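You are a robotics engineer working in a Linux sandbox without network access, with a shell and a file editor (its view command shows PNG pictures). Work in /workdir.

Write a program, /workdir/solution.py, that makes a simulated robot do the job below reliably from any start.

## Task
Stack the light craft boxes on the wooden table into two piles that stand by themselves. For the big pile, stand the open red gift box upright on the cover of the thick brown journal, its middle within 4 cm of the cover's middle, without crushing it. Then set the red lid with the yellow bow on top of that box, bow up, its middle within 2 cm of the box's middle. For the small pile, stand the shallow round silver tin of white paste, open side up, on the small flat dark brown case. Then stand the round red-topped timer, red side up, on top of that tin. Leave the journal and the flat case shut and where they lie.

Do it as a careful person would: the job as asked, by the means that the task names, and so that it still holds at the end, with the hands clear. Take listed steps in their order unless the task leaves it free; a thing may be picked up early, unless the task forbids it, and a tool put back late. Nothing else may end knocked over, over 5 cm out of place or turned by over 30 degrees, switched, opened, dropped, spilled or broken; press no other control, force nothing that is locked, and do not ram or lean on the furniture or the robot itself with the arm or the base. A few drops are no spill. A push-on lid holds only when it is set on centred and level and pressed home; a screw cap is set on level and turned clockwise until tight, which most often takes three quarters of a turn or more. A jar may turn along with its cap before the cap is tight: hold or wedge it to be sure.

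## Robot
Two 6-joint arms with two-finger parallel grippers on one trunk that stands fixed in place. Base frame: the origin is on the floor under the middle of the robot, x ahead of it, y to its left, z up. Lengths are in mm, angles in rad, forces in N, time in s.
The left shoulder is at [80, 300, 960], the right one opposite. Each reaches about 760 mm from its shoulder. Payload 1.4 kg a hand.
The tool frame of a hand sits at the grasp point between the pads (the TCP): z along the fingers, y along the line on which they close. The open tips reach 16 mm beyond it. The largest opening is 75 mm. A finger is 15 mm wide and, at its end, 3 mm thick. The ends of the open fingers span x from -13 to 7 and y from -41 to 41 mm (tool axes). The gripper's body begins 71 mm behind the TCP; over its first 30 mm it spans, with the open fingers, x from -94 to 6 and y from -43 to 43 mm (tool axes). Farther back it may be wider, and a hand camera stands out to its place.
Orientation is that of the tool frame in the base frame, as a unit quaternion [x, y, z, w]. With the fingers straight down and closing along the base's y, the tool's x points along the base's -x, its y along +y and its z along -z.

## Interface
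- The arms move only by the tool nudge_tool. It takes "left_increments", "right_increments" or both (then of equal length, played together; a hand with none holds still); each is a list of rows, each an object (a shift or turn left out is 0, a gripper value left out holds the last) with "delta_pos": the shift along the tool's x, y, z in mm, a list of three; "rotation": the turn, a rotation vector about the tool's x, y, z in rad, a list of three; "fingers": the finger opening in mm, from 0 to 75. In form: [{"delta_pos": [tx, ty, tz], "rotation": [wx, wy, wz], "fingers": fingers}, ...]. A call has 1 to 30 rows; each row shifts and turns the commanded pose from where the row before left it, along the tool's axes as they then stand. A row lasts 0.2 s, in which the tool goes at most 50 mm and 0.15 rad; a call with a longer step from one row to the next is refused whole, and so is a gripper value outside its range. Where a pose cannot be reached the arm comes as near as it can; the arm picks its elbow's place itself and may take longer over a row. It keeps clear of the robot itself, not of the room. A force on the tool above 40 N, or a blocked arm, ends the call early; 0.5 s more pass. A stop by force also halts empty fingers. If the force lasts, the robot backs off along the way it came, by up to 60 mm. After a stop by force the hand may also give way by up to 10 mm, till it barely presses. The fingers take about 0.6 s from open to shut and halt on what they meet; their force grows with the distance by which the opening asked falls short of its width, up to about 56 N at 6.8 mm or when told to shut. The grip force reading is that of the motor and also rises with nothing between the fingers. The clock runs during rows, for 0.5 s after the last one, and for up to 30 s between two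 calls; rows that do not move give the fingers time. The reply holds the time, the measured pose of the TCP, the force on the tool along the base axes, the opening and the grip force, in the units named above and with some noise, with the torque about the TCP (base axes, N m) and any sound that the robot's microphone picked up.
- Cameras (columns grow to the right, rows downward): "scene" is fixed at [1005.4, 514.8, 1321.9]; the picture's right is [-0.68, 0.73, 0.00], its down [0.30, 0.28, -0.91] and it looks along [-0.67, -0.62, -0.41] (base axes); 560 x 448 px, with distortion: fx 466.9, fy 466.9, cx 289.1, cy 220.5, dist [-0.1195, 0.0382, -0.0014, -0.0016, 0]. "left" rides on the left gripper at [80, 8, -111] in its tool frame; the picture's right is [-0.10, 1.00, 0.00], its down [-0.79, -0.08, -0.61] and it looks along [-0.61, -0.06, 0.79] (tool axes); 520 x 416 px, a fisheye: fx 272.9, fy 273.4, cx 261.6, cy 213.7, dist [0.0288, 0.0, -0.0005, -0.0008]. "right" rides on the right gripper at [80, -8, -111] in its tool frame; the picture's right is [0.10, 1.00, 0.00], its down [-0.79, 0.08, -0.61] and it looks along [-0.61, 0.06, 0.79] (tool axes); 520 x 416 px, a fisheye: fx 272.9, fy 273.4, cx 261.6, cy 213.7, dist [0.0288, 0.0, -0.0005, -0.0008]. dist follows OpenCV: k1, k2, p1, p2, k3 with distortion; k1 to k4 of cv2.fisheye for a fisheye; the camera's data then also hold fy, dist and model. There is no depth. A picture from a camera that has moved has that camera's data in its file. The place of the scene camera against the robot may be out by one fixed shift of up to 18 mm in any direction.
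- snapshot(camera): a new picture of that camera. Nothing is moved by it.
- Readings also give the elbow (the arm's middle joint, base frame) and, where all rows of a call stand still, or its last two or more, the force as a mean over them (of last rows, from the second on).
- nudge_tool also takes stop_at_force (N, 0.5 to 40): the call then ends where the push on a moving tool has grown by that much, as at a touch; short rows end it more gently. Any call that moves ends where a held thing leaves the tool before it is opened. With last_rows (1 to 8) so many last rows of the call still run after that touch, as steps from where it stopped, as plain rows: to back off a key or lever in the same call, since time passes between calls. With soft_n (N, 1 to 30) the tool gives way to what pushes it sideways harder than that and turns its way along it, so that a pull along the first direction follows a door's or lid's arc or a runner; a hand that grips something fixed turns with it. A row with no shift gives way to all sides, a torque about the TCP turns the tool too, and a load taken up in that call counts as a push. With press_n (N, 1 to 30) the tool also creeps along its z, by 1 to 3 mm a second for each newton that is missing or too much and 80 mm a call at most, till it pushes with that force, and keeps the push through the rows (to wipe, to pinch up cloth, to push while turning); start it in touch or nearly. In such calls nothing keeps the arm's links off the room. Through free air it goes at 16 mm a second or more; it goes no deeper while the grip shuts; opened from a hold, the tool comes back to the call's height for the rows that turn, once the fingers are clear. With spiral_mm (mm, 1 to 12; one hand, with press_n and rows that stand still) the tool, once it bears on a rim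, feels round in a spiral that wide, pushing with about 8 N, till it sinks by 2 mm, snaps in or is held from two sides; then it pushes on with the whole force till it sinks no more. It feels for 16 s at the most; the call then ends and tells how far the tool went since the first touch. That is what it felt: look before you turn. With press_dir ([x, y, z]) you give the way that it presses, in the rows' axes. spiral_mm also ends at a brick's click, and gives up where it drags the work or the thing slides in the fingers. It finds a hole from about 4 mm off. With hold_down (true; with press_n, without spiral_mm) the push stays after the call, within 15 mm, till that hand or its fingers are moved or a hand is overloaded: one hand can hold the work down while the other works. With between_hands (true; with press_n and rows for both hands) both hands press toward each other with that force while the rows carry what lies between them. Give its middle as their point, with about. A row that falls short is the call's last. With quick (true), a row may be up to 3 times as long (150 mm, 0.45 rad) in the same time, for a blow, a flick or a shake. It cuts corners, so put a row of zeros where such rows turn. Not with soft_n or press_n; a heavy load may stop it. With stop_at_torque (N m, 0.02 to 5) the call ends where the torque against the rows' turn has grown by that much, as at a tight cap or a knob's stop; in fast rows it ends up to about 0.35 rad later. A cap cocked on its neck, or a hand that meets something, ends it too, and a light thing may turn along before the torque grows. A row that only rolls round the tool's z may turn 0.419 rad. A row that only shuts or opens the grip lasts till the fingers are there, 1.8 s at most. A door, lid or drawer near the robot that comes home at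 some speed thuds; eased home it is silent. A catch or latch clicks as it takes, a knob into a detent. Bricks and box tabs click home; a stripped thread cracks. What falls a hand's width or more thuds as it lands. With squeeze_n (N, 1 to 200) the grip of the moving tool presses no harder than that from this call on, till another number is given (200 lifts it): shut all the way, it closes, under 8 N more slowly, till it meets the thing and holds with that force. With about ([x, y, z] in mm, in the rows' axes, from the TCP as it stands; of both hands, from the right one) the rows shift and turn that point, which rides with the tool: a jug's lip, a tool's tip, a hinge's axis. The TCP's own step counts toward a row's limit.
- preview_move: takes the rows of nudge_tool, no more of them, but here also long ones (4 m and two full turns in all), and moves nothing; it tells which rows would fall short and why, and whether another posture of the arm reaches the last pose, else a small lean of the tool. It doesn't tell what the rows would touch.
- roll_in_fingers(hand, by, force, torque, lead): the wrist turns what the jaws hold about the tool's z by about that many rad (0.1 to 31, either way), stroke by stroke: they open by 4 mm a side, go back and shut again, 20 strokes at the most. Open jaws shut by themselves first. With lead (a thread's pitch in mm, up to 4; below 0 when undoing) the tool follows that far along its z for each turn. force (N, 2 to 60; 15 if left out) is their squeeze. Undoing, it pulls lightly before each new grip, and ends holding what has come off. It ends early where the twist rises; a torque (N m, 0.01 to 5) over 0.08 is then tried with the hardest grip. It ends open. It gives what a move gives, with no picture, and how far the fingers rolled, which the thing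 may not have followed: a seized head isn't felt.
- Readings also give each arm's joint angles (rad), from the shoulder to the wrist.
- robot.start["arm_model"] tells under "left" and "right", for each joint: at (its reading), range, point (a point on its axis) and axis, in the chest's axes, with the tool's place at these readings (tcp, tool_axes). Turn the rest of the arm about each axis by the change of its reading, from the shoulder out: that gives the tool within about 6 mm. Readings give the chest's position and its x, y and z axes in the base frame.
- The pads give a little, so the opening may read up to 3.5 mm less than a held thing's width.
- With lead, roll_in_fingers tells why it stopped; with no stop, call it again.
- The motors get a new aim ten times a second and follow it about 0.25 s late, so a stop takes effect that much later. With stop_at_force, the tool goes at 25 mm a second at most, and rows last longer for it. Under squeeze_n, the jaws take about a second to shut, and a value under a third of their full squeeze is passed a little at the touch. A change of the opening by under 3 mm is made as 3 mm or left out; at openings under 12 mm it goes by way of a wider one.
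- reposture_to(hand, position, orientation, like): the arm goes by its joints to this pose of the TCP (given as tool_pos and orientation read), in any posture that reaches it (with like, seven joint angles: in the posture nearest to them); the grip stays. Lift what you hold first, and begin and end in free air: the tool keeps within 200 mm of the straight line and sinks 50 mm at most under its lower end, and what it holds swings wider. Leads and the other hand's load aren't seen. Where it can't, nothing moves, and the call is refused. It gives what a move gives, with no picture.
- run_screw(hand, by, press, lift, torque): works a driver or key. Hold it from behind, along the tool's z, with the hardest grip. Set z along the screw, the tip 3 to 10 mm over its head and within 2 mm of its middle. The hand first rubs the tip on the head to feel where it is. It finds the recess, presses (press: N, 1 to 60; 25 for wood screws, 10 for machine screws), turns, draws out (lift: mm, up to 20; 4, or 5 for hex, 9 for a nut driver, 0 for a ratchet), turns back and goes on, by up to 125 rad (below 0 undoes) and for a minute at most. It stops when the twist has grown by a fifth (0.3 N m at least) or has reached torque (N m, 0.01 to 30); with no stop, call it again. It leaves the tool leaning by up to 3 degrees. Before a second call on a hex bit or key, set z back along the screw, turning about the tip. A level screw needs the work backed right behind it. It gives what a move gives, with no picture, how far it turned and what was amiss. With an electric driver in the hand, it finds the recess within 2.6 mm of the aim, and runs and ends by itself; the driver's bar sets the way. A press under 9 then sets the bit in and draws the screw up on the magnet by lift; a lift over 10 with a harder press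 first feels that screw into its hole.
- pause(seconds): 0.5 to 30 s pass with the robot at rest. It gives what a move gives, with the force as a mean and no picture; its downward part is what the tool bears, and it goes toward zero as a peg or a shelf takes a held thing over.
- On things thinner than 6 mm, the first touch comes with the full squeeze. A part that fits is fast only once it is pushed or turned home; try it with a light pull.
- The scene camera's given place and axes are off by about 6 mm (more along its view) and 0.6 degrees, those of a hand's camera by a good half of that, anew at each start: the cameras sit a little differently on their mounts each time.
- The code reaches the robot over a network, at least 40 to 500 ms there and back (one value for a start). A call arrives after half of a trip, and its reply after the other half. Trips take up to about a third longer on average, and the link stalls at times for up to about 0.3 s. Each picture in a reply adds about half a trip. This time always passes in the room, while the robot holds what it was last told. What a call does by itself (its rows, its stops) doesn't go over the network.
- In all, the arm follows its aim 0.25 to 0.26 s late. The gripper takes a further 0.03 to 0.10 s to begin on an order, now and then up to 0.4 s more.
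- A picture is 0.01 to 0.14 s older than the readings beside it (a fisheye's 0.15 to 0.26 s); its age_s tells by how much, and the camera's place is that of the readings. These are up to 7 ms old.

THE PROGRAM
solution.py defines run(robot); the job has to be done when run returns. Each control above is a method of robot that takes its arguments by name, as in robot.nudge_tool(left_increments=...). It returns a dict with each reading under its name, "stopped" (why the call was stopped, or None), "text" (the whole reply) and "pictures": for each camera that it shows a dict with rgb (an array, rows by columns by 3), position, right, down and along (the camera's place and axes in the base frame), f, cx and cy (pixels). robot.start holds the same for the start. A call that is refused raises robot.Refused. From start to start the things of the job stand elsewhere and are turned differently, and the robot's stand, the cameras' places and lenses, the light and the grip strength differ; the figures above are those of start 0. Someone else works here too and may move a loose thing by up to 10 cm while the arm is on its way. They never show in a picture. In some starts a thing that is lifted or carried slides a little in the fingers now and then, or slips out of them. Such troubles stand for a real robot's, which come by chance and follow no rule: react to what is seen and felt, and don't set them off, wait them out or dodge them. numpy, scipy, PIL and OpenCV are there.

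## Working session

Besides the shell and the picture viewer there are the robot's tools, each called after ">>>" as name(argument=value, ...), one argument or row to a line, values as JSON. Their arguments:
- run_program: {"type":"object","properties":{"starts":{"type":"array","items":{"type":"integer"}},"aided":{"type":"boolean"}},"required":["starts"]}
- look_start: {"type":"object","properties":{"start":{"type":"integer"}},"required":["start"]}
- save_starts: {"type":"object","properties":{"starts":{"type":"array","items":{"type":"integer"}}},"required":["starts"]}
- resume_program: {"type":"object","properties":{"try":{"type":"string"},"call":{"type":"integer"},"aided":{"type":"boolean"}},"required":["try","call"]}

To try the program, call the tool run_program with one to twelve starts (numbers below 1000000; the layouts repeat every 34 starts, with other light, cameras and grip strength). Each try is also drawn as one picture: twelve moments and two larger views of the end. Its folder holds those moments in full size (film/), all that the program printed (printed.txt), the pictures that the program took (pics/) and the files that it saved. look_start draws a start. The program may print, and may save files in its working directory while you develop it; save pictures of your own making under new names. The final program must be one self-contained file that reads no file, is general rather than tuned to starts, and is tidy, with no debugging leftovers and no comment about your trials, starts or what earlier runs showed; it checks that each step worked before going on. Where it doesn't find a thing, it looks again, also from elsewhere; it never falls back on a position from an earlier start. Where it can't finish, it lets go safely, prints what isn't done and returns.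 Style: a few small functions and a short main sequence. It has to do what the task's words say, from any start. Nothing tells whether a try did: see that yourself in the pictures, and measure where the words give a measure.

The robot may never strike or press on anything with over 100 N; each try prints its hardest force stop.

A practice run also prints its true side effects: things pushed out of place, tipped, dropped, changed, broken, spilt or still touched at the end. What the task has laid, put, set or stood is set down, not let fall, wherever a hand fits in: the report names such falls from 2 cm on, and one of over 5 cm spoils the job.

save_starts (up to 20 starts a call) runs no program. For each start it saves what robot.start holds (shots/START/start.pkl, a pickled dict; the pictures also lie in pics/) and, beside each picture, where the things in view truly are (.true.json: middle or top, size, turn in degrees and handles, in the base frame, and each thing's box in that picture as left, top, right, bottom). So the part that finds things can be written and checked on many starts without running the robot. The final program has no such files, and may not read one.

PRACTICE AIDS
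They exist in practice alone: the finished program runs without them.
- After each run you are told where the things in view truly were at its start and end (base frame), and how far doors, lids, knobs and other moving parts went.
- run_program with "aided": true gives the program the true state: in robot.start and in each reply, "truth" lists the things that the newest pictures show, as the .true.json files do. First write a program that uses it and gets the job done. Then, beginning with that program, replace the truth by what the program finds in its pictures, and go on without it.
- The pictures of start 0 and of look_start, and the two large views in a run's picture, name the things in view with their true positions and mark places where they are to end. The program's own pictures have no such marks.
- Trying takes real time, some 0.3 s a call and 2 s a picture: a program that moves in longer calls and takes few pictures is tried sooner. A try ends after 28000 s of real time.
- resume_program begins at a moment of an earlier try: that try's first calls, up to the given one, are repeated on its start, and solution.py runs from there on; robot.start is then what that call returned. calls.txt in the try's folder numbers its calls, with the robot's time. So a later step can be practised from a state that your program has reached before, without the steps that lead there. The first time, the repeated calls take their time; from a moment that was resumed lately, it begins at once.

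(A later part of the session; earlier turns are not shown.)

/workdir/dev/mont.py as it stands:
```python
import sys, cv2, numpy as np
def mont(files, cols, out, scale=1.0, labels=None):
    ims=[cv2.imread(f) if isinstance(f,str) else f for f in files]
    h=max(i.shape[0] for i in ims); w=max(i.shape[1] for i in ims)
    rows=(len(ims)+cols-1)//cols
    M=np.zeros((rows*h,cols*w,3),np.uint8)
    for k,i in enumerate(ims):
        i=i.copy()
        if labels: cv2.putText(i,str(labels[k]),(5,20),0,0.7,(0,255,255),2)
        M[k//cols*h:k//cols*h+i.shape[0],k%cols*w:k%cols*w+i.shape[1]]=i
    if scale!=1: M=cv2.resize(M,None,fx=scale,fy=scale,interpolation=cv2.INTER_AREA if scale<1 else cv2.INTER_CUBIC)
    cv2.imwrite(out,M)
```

View /workdir/dev/sc0.png

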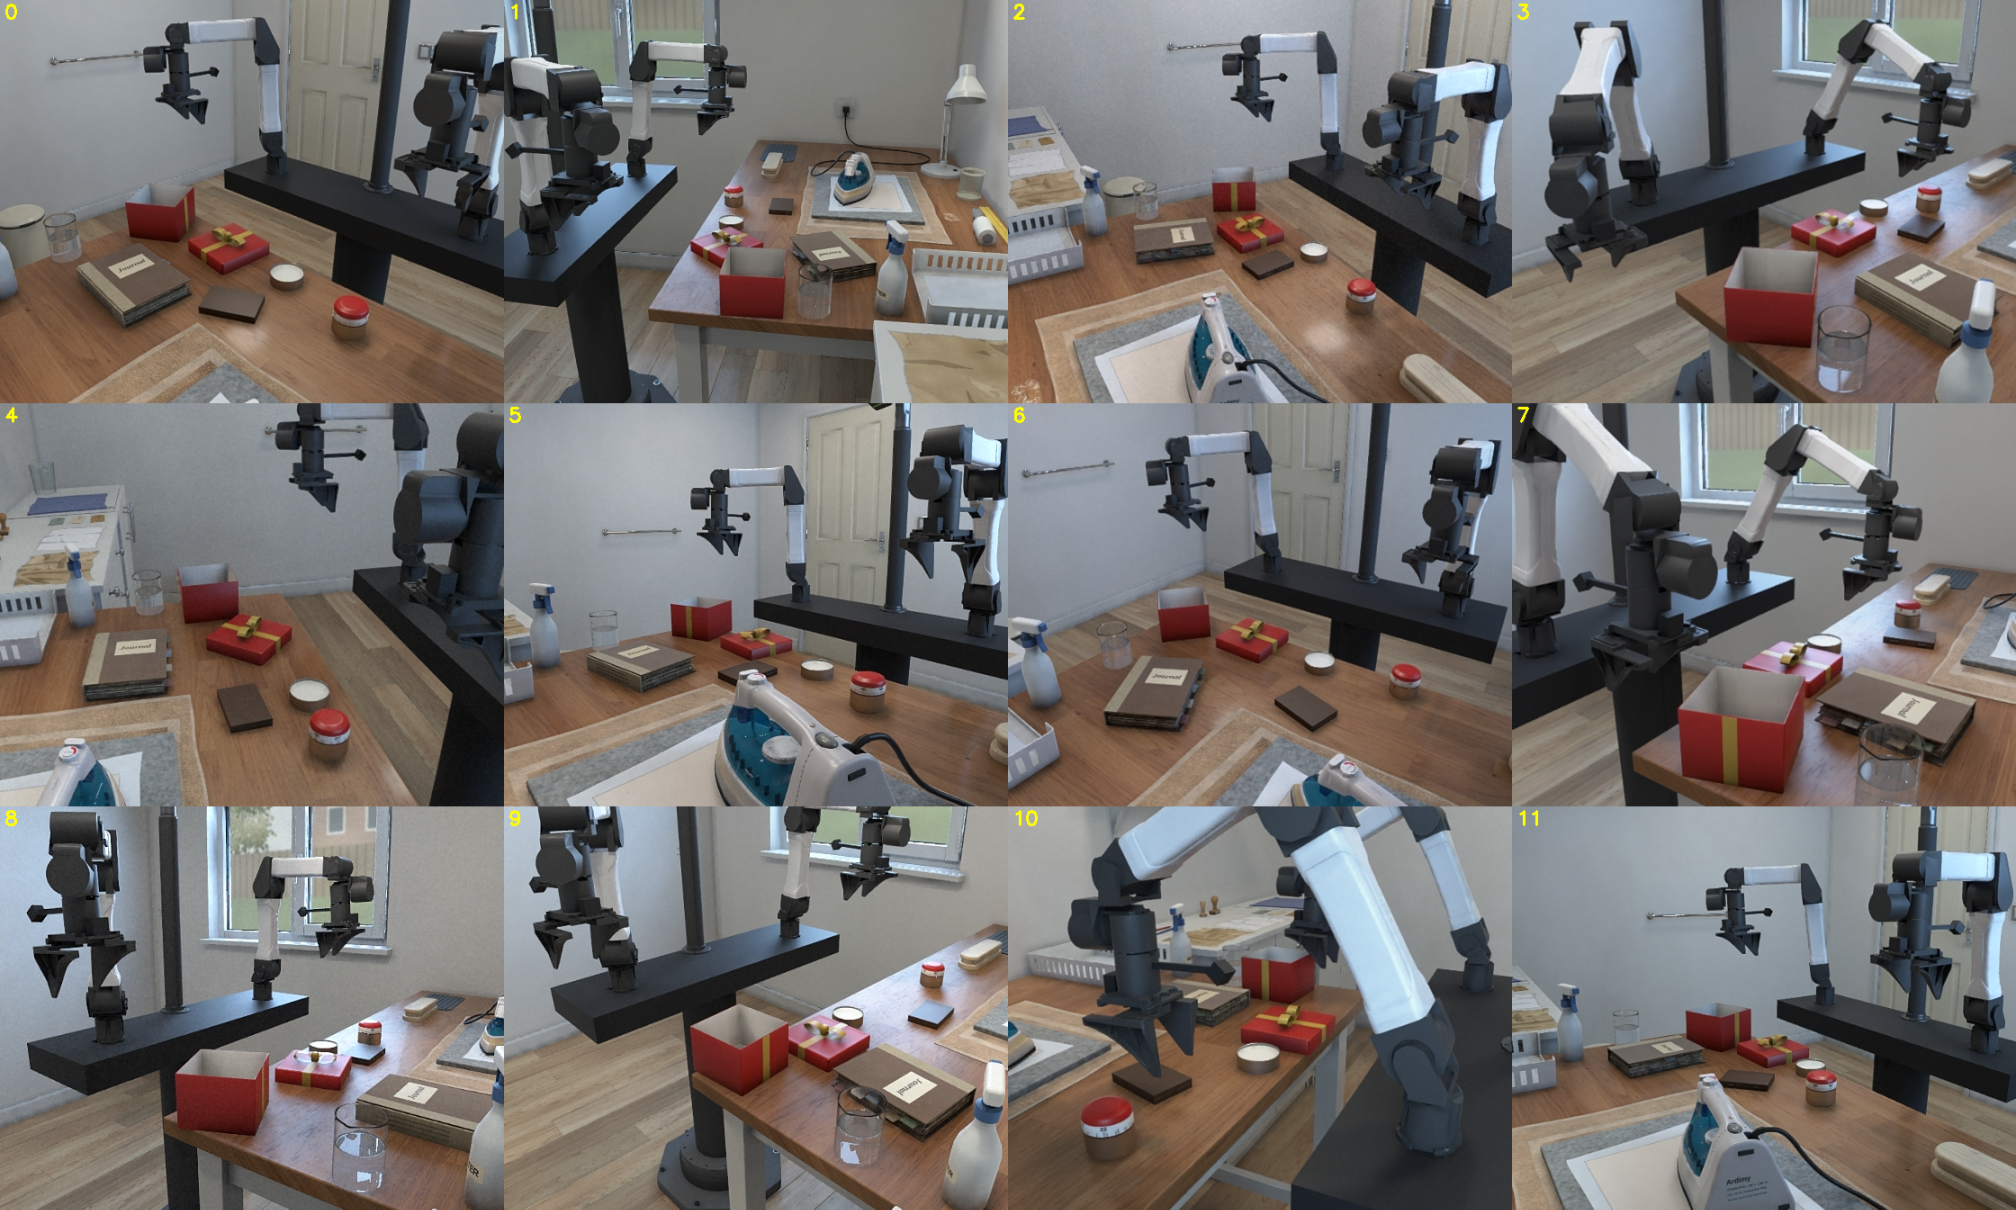

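View /workdir/dev/sc12.png

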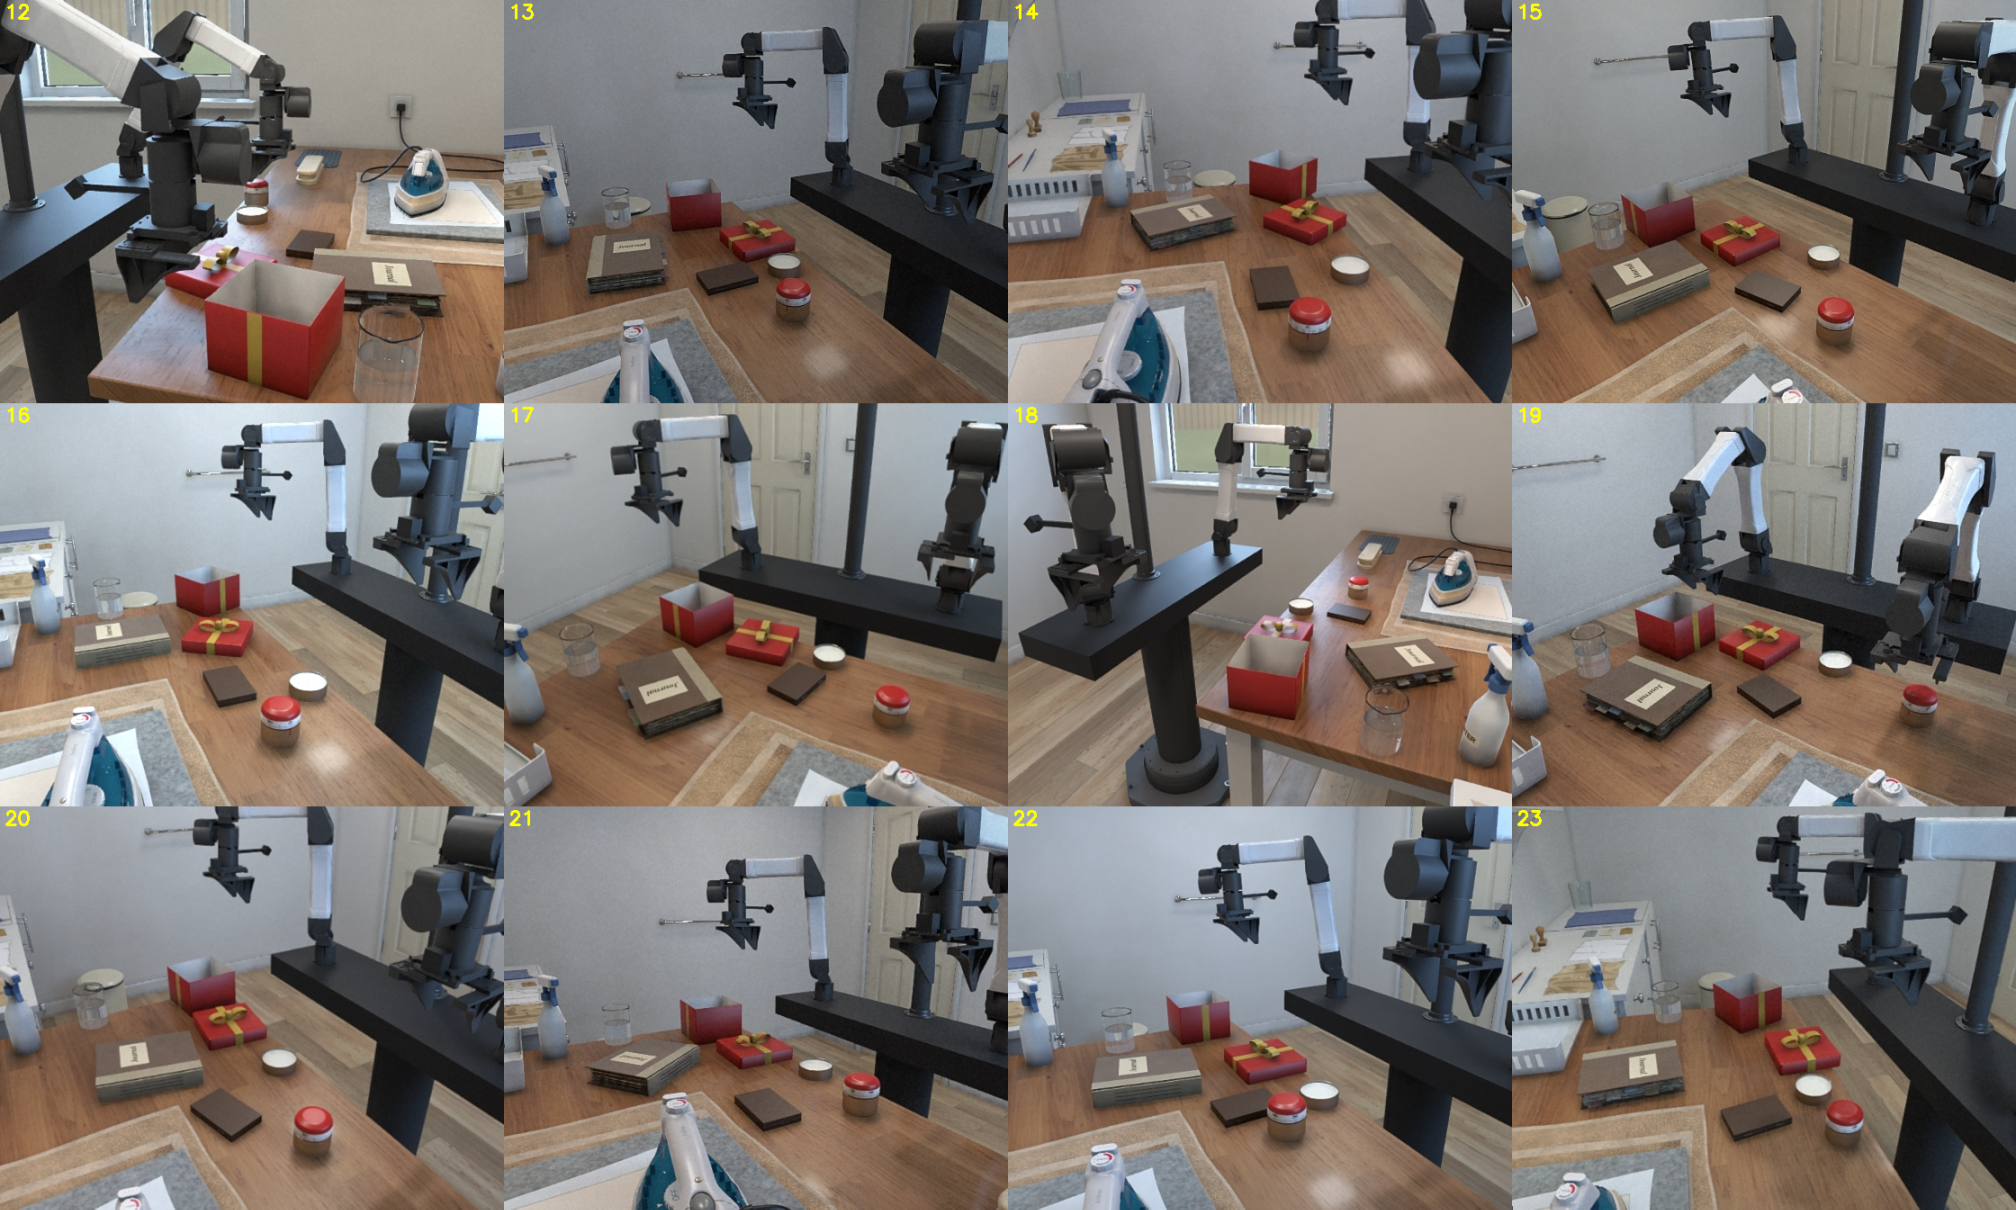

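View /workdir/dev/sc24.png

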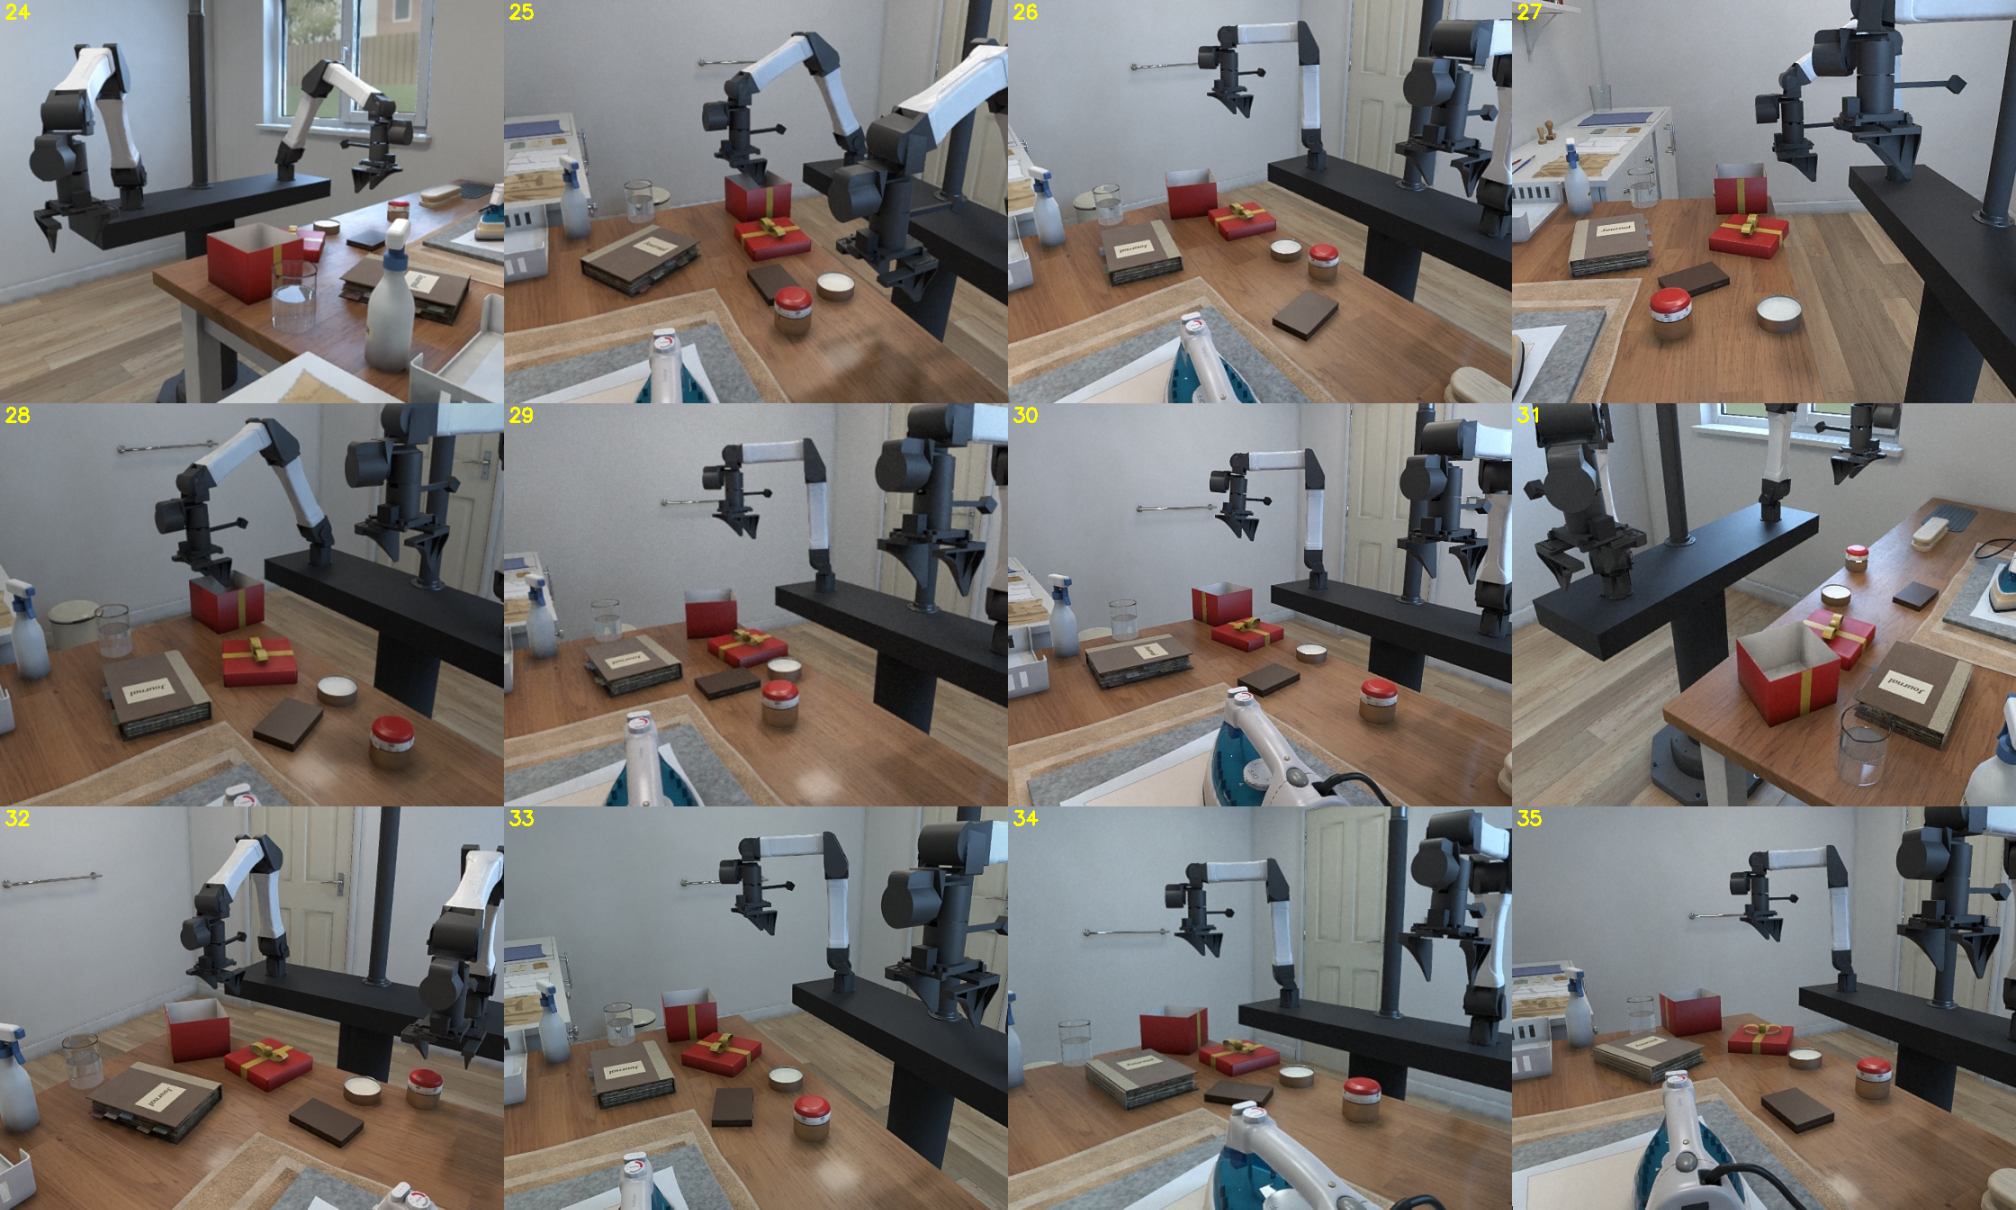

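```bash
cd /workdir/dev; python3 - <<'E'
import cv2, json, numpy as np
from mont import mont
ims=[]
for name in ('box lid','tin of solid paste','kitchen timer'):
    c=[]
    for s in range(40):
        for cam in ('scene','left','right'):
            for t in json.load(open(f'../shots/{s}/pics/000_{cam}.true.json'))['things']:
                if t['name']==name and 'box' in t:
                    b=t['box']
                    if b[0]>0 and b[1]>0 and b[2]<520 and b[3]<416: c.append((b[2]-b[0],s,cam,b))
    c.sort(reverse=True)
    for w,s,cam,b in c[:8]:
        im=cv2.imread(f'../shots/{s}/pics/000_{cam}.png')
        cx,cy=(b[0]+b[2])/2,(b[1]+b[3])/2; h=int(w*(0.55 if name=='box lid' else 0.9))
        ims.append(cv2.resize(cv2.getRectSubPix(im,(2*h,2*h),(cx,cy)),(400,400),interpolation=cv2.INTER_CUBIC))
mont(ims,4,'zoom.png',0.8)
E
```

```text
(no output)
```

View /workdir/dev/zoom.png

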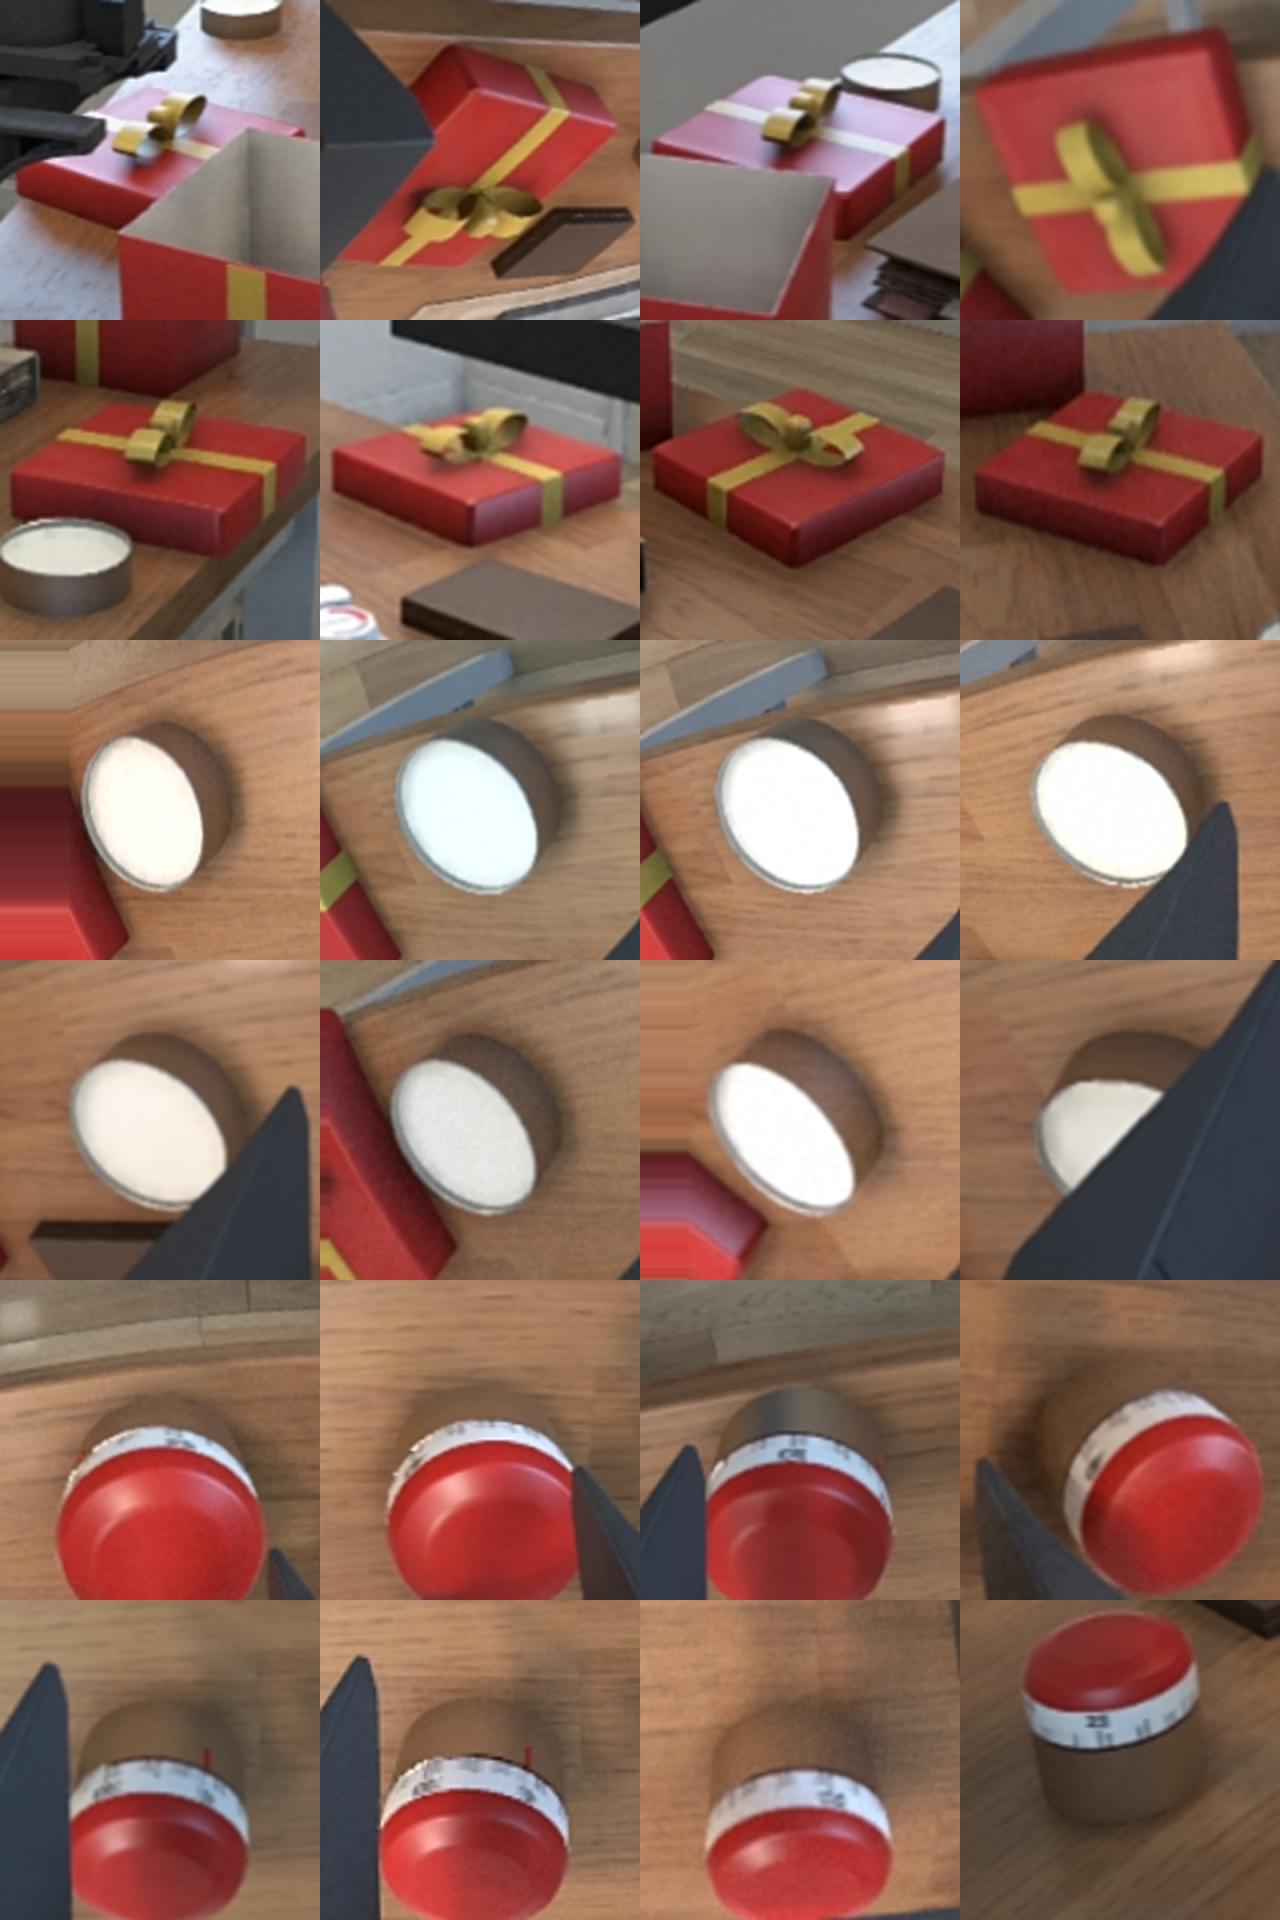

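```bash
cd /workdir; cat > solution.py <<'E'
import numpy as np, os, sys, time, pickle
from scipy.spatial.transform import Rotation as Rot
def run(robot):
    print(os.getcwd(), os.listdir('.'), os.path.exists('/workdir/dev'), [m for m in dir(robot) if m[0]!='_'])
    print(robot.start.keys())
    def show(r,tag):
        print('==',tag, list(r['pictures']), r['stopped']); print(r['text'])
    r=robot.nudge_tool(right_increments=[{'delta_pos':[0,0,0]}]); show(r,'zero')
    print(r.keys())
    r=robot.nudge_tool(right_increments=[{'delta_pos':[-20,30,0]}]*5); show(r,'move')
    r=robot.nudge_tool(right_increments=[{'delta_pos':[0,0,0]}]*3); show(r,'zero')
    r=robot.nudge_tool(right_increments=[{'delta_pos':[0,0,0]}]*3); show(r,'zero')
    for i in range(4):
        r=robot.nudge_tool(right_increments=[{'delta_pos':[0,1,0]}]); print(r['t'],r['right_tool_pos'],r['right_orientation'])
    r=robot.pause(seconds=1); show(r,'pause')
    r=robot.snapshot(camera='right'); show(r,'snap'); print(r.keys())
    r=robot.preview_move(right_increments=[{'delta_pos':[-500,0,0]}]); print(r)
    r=robot.reposture_to(hand='right',position=[400,-200,1000],orientation=[0,1,0,0]); show(r,'repost')
    pickle.dump(r,open('x.pkl','wb'))
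E
```

```text
(no output)
```

>>> run_program(
  starts=[0],
  aided=true,
)

```text
start 0: the program ran to its end; ended at 13 s after 12 calls; force stops 0; side effects: none; picture: runs/003_start0/film.png
truly, at the start (base frame, mm): keepsake box middle [468.0, -333.0, 848.0], turned 32.0 degrees; junk journal cover top [665.0, -157.0, 837.0], turned 178.0 degrees; box lid middle [432.0, -123.0, 826.0], turned -96.0 degrees; tin of solid paste middle [428.0, 52.0, 812.0], turned -35.0 degrees; ink pad middle [565.0, 32.0, 807.0], turned 117.0 degrees; kitchen timer middle [469.0, 231.0, 817.0], turned -61.0 degrees; dial middle [469.0, 231.0, 848.0], turned to 0.0 degrees (shut 0.0, open 355.0); ink pad lid middle [565.0, 32.0, 814.0], turned to -0.0 degrees (shut 0.0, open 180.0); wooden clapper middle [498.0, 630.0, 821.0], turned -90.0 degrees
truly, at the end (base frame, mm): keepsake box middle [468.0, -333.0, 848.0], turned 32.0 degrees; junk journal cover top [665.0, -157.0, 837.0], turned 178.0 degrees; box lid middle [432.0, -123.0, 826.0], turned -96.0 degrees; tin of solid paste middle [428.0, 52.0, 812.0], turned -35.0 degrees; ink pad middle [565.0, 32.0, 807.0], turned 117.0 degrees; kitchen timer middle [469.0, 231.0, 817.0], turned -61.0 degrees; dial middle [469.0, 231.0, 848.0], turned to 0.0 degrees (shut 0.0, open 355.0); journal cover middle [665.0, -157.0, 836.0], turned to -0.0 degrees (shut 0.0, open 115.0); junk journal middle [662.0, -157.0, 817.0], turned 178.0 degrees; ink pad lid middle [565.0, 32.0, 814.0], turned to -0.0 degrees (shut 0.0, open 180.0); filling cup middle [710.0, -383.0, 847.0], turned 90.0 degrees; wooden clapper middle [498.0, 630.0, 821.0], turned -90.0 degrees
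truly, parts that move: dial turns from 0 (shut) to 355 (open) degrees: 0 at the start, 0 to 0 on the way, 0 at the end; ink pad lid turns from 0 (shut) to 180 (open) degrees: -0 at the start, -0 to -0 on the way, -0 at the end; journal cover turns from 0 (shut) to 115 (open) degrees: -0 at the start, -0 to -0 on the way, -0 at the end
 97.0], 'yaw': 32.0, 'tilt': 0, 'foot_top_z': [800.0, 897.0]}, {'name': 'junk journal cover', 'top': [665.0, -157.0, 837.0], 'size': [140.0, 190.0], 'yaw': 178.0}, {'name': 'box lid', 'centre': [432.0, -123.0, 826.0], 'size': [139.0, 139.0, 52.0], 'yaw': -96.0, 'tilt': 0, 'foot_top_z': [800.0, 852.0]}, {'name': 'tin of solid paste', 'centre': [428.0, 52.0, 812.0], 'size': [72.0, 72.0, 24.0], 'yaw': -35.0, 'tilt': 0, 'foot_top_z': [800.0, 824.0]}, {'name': 'ink pad', 'centre': [565.0, 32.0, 807.0], 'size': [110.0, 72.0, 14.0], 'yaw': 117.0, 'tilt': 0, 'foot_top_z': [800.0, 814.0]}, {'name': 'kitchen timer', 'centre': [469.0, 231.0, 817.0], 'size': [62.0, 62.0, 34.0], 'yaw': -61.0, 'tilt': 0, 'foot_top_z': [800.0, 834.0]}, {'name': 'dial', 'centre': [469.0, 231.0, 848.0], 'moves': 'turns', 'axis': [0.0, 0.0, -1.0], 'pivot': [469.0, 231.0, 839.0], 'now': 0.0, 'shut_open': [0.0, 355.0]}, {'name': 'journal cover', 'centre': [665.0, -157.0, 836.0], 'handles': [[592.0, -154.0, 836.0]], 'moves': 'turns', 'axis': [0.04, 1.0, 0.0], 'pivot': [740.0, -160.0, 837.0], 'now': -0.0, 'shut_open': [0.0, 115.0]}, {'name': 'filling cup', 'centre': [710.0, -383.0, 847.0], 'size': [75.0, 71.0, 95.0], 'yaw': 90.0, 'tilt': 0, 'foot_top_z': [800.0, 895.0]}, {'name': 'ink pad lid', 'centre': [565.0, 32.0, 814.0], 'handles': [[597.0, 48.0, 812.0]], 'moves': 'turns', 'axis': [0.46, -0.89, 0.0], 'pivot': [533.0, 15.0, 808.0], 'now': -0.0, 'shut_open': [0.0, 180.0]}, {'name':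 'junk journal', 'centre': [662.0, -157.0, 817.0], 'size': [162.0, 200.0, 35.0], 'yaw': 178.0, 'tilt': 0, 'foot_top_z': [800.0, 835.0]}, {'name': 'wooden clapper', 'centre': [498.0, 630.0, 821.0], 'size': [240.0, 64.0, 42.0], 'yaw': -90.0, 'tilt': 0, 'foot_top_z': [800.0, 842.0]}], 'pictures': {}}
== repost [] None
t: 13.0
left_tool_pos: [305.3, 300.2, 1032.6]
left_orientation: [0.005, 1.0, 0.003, -0.001]
left_ft_force: [0.5, -0.6, 0.4]
left_ft_torque: [0.0, 0.03, -0.01]
left_grip_width: 75.0
left_grasp_force: 0.1
left_joint angles: [0.005, 0.086, 0.0, 1.527, 1.531, 1.576, -0.007]
left_elbow: [102.0, 299.9, 1223.2]
right_tool_pos: [400.2, -199.8, 1000.0]
right_orientation: [-0.002, 1.0, 0.001, 0.004]
right_ft_force: [2.0, 0.9, 0.6]
right_ft_torque: [0.01, -0.02, 0.03]
right_grip_width: 75.0
right_grasp_force: 0.1
right_joint angles: [0.255, 0.506, 0.0, 1.107, 1.522, 1.571, 0.251]
right_elbow: [203.0, -263.0, 1191.0]
chest position: [-0.1, -0.1, 959.8]
chest axes: [[1.0, 0.0, 0.0], [0.0, 1.0, 0.0], [0.0, 0.0, 1.0]]
```

```bash
cd /workdir; ls -R runs/003_start0; cat runs/003_start0/calls.txt; cut -c1-700 runs/003_start0/printed.txt | grep -v '^left_\|^chest'
```

```text
runs/003_start0:
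calls.txt
film
film.png
pics
printed.txt
solution.py
x.pkl

runs/003_start0/film:
00_0s.png
01_0s.png
02_5s.png
03_5s.png
04_5s.png
05_5s.png
06_11s.png
07_11s.png
08_11s.png
09_11s.png
10_13s.png
11_13s.png

runs/003_start0/pics:
000_left.json
000_left.png
000_right.json
000_right.png
000_scene.json
000_scene.png
012_right.json
012_right.png
1 0.9 s nudge_tool
2 2.6 s nudge_tool
3 4.0 s nudge_tool
4 5.3 s nudge_tool
5 6.3 s nudge_tool
6 7.3 s nudge_tool
7 8.3 s nudge_tool
8 9.3 s nudge_tool
9 11.1 s pause
10 11.4 s snapshot
11 11.8 s preview_move
12 13.0 s reposture_to
/workdir/runs/003_start0 ['.link', 'solution.py', 'printed.txt', 'pics'] True ['Refused', 'start']
dict_keys(['stopped', 'text', 't', 'left_tool_pos', 'left_orientation', 'left_ft_force', 'left_ft_torque', 'left_grip_width', 'left_grasp_force', 'left_joint angles', 'left_elbow', 'right_tool_pos', 'right_orientation', 'right_ft_force', 'right_ft_torque', 'right_grip_width', 'right_grasp_force', 'right_joint angles', 'right_elbow', 'chest position', 'chest axes', 'truth', 'pictures', 'arm_model'])
== zero [] None
t: 0.9
right_tool_pos: [231.1, -486.0, 1032.2]
right_orientation: [0.001, 1.0, -0.006, 0.0]
right_ft_force: [0.5, -0.7, -0.3]
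right_mean force: [-0.02, 0.1, 0.3]
right_ft_torque: [-0.01, 0.02, 0.01]
right_grip_width: 75.0
right_grasp_force: 0.1
right_joint angles: [-0.707, 0.058, 0.0, 1.559, 1.517, 1.58, -0.707]
right_elbow: [87.0, -322.9, 1223.9]
right joints allow a turn about the tool's z of: [2.967, -1.396]
dict_keys(['stopped', 'text', 't', 'left_tool_pos', 'left_orientation', 'left_ft_force', 'left_mean force', 'left_ft_torque', 'left_grip_width', 'left_grasp_force', 'left_joint angles', 'left_elbow', 'right_tool_pos', 'right_orientation', 'right_ft_force', 'right_mean force', 'right_ft_torque', 'right_grip_width', 'right_grasp_force', 'right_joint angles', 'right_elbow', "right joints allow a turn about the tool's z of", 'chest position', 'chest axes', 'truth', 'pictures'])
== move [] None
t: 2.6
right_tool_pos: [331.5, -336.1, 1029.5]
right_orientation: [0.0, 1.0, -0.003, 0.004]
right_ft_force: [-5.0, -0.1, -4.2]
right_ft_torque: [0.04, -0.07, 0.06]
right_grip_width: 75.0
right_grasp_force: 0.0
right_joint angles: [-0.112, 0.185, 0.0, 1.426, 1.524, 1.574, -0.112]
right_elbow: [127.9, -308.0, 1220.0]
right joints allow a turn about the tool's z of: [2.269, -1.92]
== zero [] None
t: 4.0
right_tool_pos: [331.7, -336.0, 1029.5]
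right_orientation: [-0.001, 1.0, -0.003, 0.004]
right_ft_force: [-3.6, -0.2, -1.2]
right_mean force: [-3.61, 0.03, -2.75]
right_ft_torque: [0.05, -0.05, 0.04]
right_grip_width: 75.0
right_grasp_force: 0.0
right_joint angles: [-0.112, 0.185, 0.0, 1.424, 1.522, 1.574, -0.113]
right_elbow: [127.9, -308.0, 1220.0]
right joints allow a turn about the tool's z of: [2.269, -1.92]
== zero [] None
t: 5.3
right_tool_pos: [331.7, -336.0, 1029.5]
right_orientation: [-0.001, 1.0, -0.003, 0.004]
right_ft_force: [-3.9, 0.7, -1.8]
right_mean force: [-3.52, 0.08, -2.61]
right_ft_torque: [0.06, -0.01, 0.02]
right_grip_width: 75.0
right_grasp_force: 0.1
right_joint angles: [-0.112, 0.185, 0.0, 1.424, 1.522, 1.574, -0.113]
right_elbow: [127.9, -308.0, 1220.0]
right joints allow a turn about the tool's z of: [2.269, -1.92]
6.3 [332.1, -335.3, 1029.4] [0.0, 1.0, -0.003, 0.004]
7.3 [332.0, -334.5, 1029.6] [0.0, 1.0, -0.003, 0.005]
8.3 [332.1, -333.4, 1029.5] [0.0, 1.0, -0.003, 0.005]
9.3 [332.1, -332.3, 1029.4] [0.0, 1.0, -0.003, 0.005]
== pause [] None
t: 11.1
right_tool_pos: [332.1, -332.3, 1029.4]
right_orientation: [0.0, 1.0, -0.003, 0.005]
right_ft_force: [-2.4, -1.0, -1.9]
right_mean force: [-2.34, -0.49, -1.63]
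right_ft_torque: [0.07, -0.07, 0.02]
right_grip_width: 75.0
right_grasp_force: 0.0
right_joint angles: [-0.099, 0.185, 0.0, 1.424, 1.524, 1.574, -0.099]
right_elbow: [128.0, -306.9, 1220.0]
== snap ['right'] None
taken
dict_keys(['stopped', 'text', 'taken', 'truth', 'pictures'])
{'stopped': None, 'text': 'right hand would fall short: row 1 (row 1: joint 4 at its end (1 is at the shoulder); short by 490.0 mm and 0.0 rad; no clear posture reaches the last pose from here)', 'right hand would fall short': 'row 1 (row 1: joint 4 at its end (1 is at the shoulder); short by 490.0 mm and 0.0 rad; no clear posture reaches the last pose from here)', 'truth': [{'name': 'keepsake box', 'centre': [468.0, -333.0, 848.0], 'size': [131.0, 131.0, 97.0], 'yaw': 32.0, 'tilt': 0, 'foot_top_z': [800.0, 897.0]}, {'name': 'junk journal cover', 'top': [665.0, -157.0, 837.0], 'size': [140.0, 190.0], 'yaw': 178.0}, {'name': 'box lid', 'centre': [432.0, -123.0, 826.0], 'size': [139.0, 139.0, 
== repost [] None
t: 13.0
right_tool_pos: [400.2, -199.8, 1000.0]
right_orientation: [-0.002, 1.0, 0.001, 0.004]
right_ft_force: [2.0, 0.9, 0.6]
right_ft_torque: [0.01, -0.02, 0.03]
right_grip_width: 75.0
right_grasp_force: 0.1
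right_joint angles: [0.255, 0.506, 0.0, 1.107, 1.522, 1.571, 0.251]
right_elbow: [203.0, -263.0, 1191.0]
```

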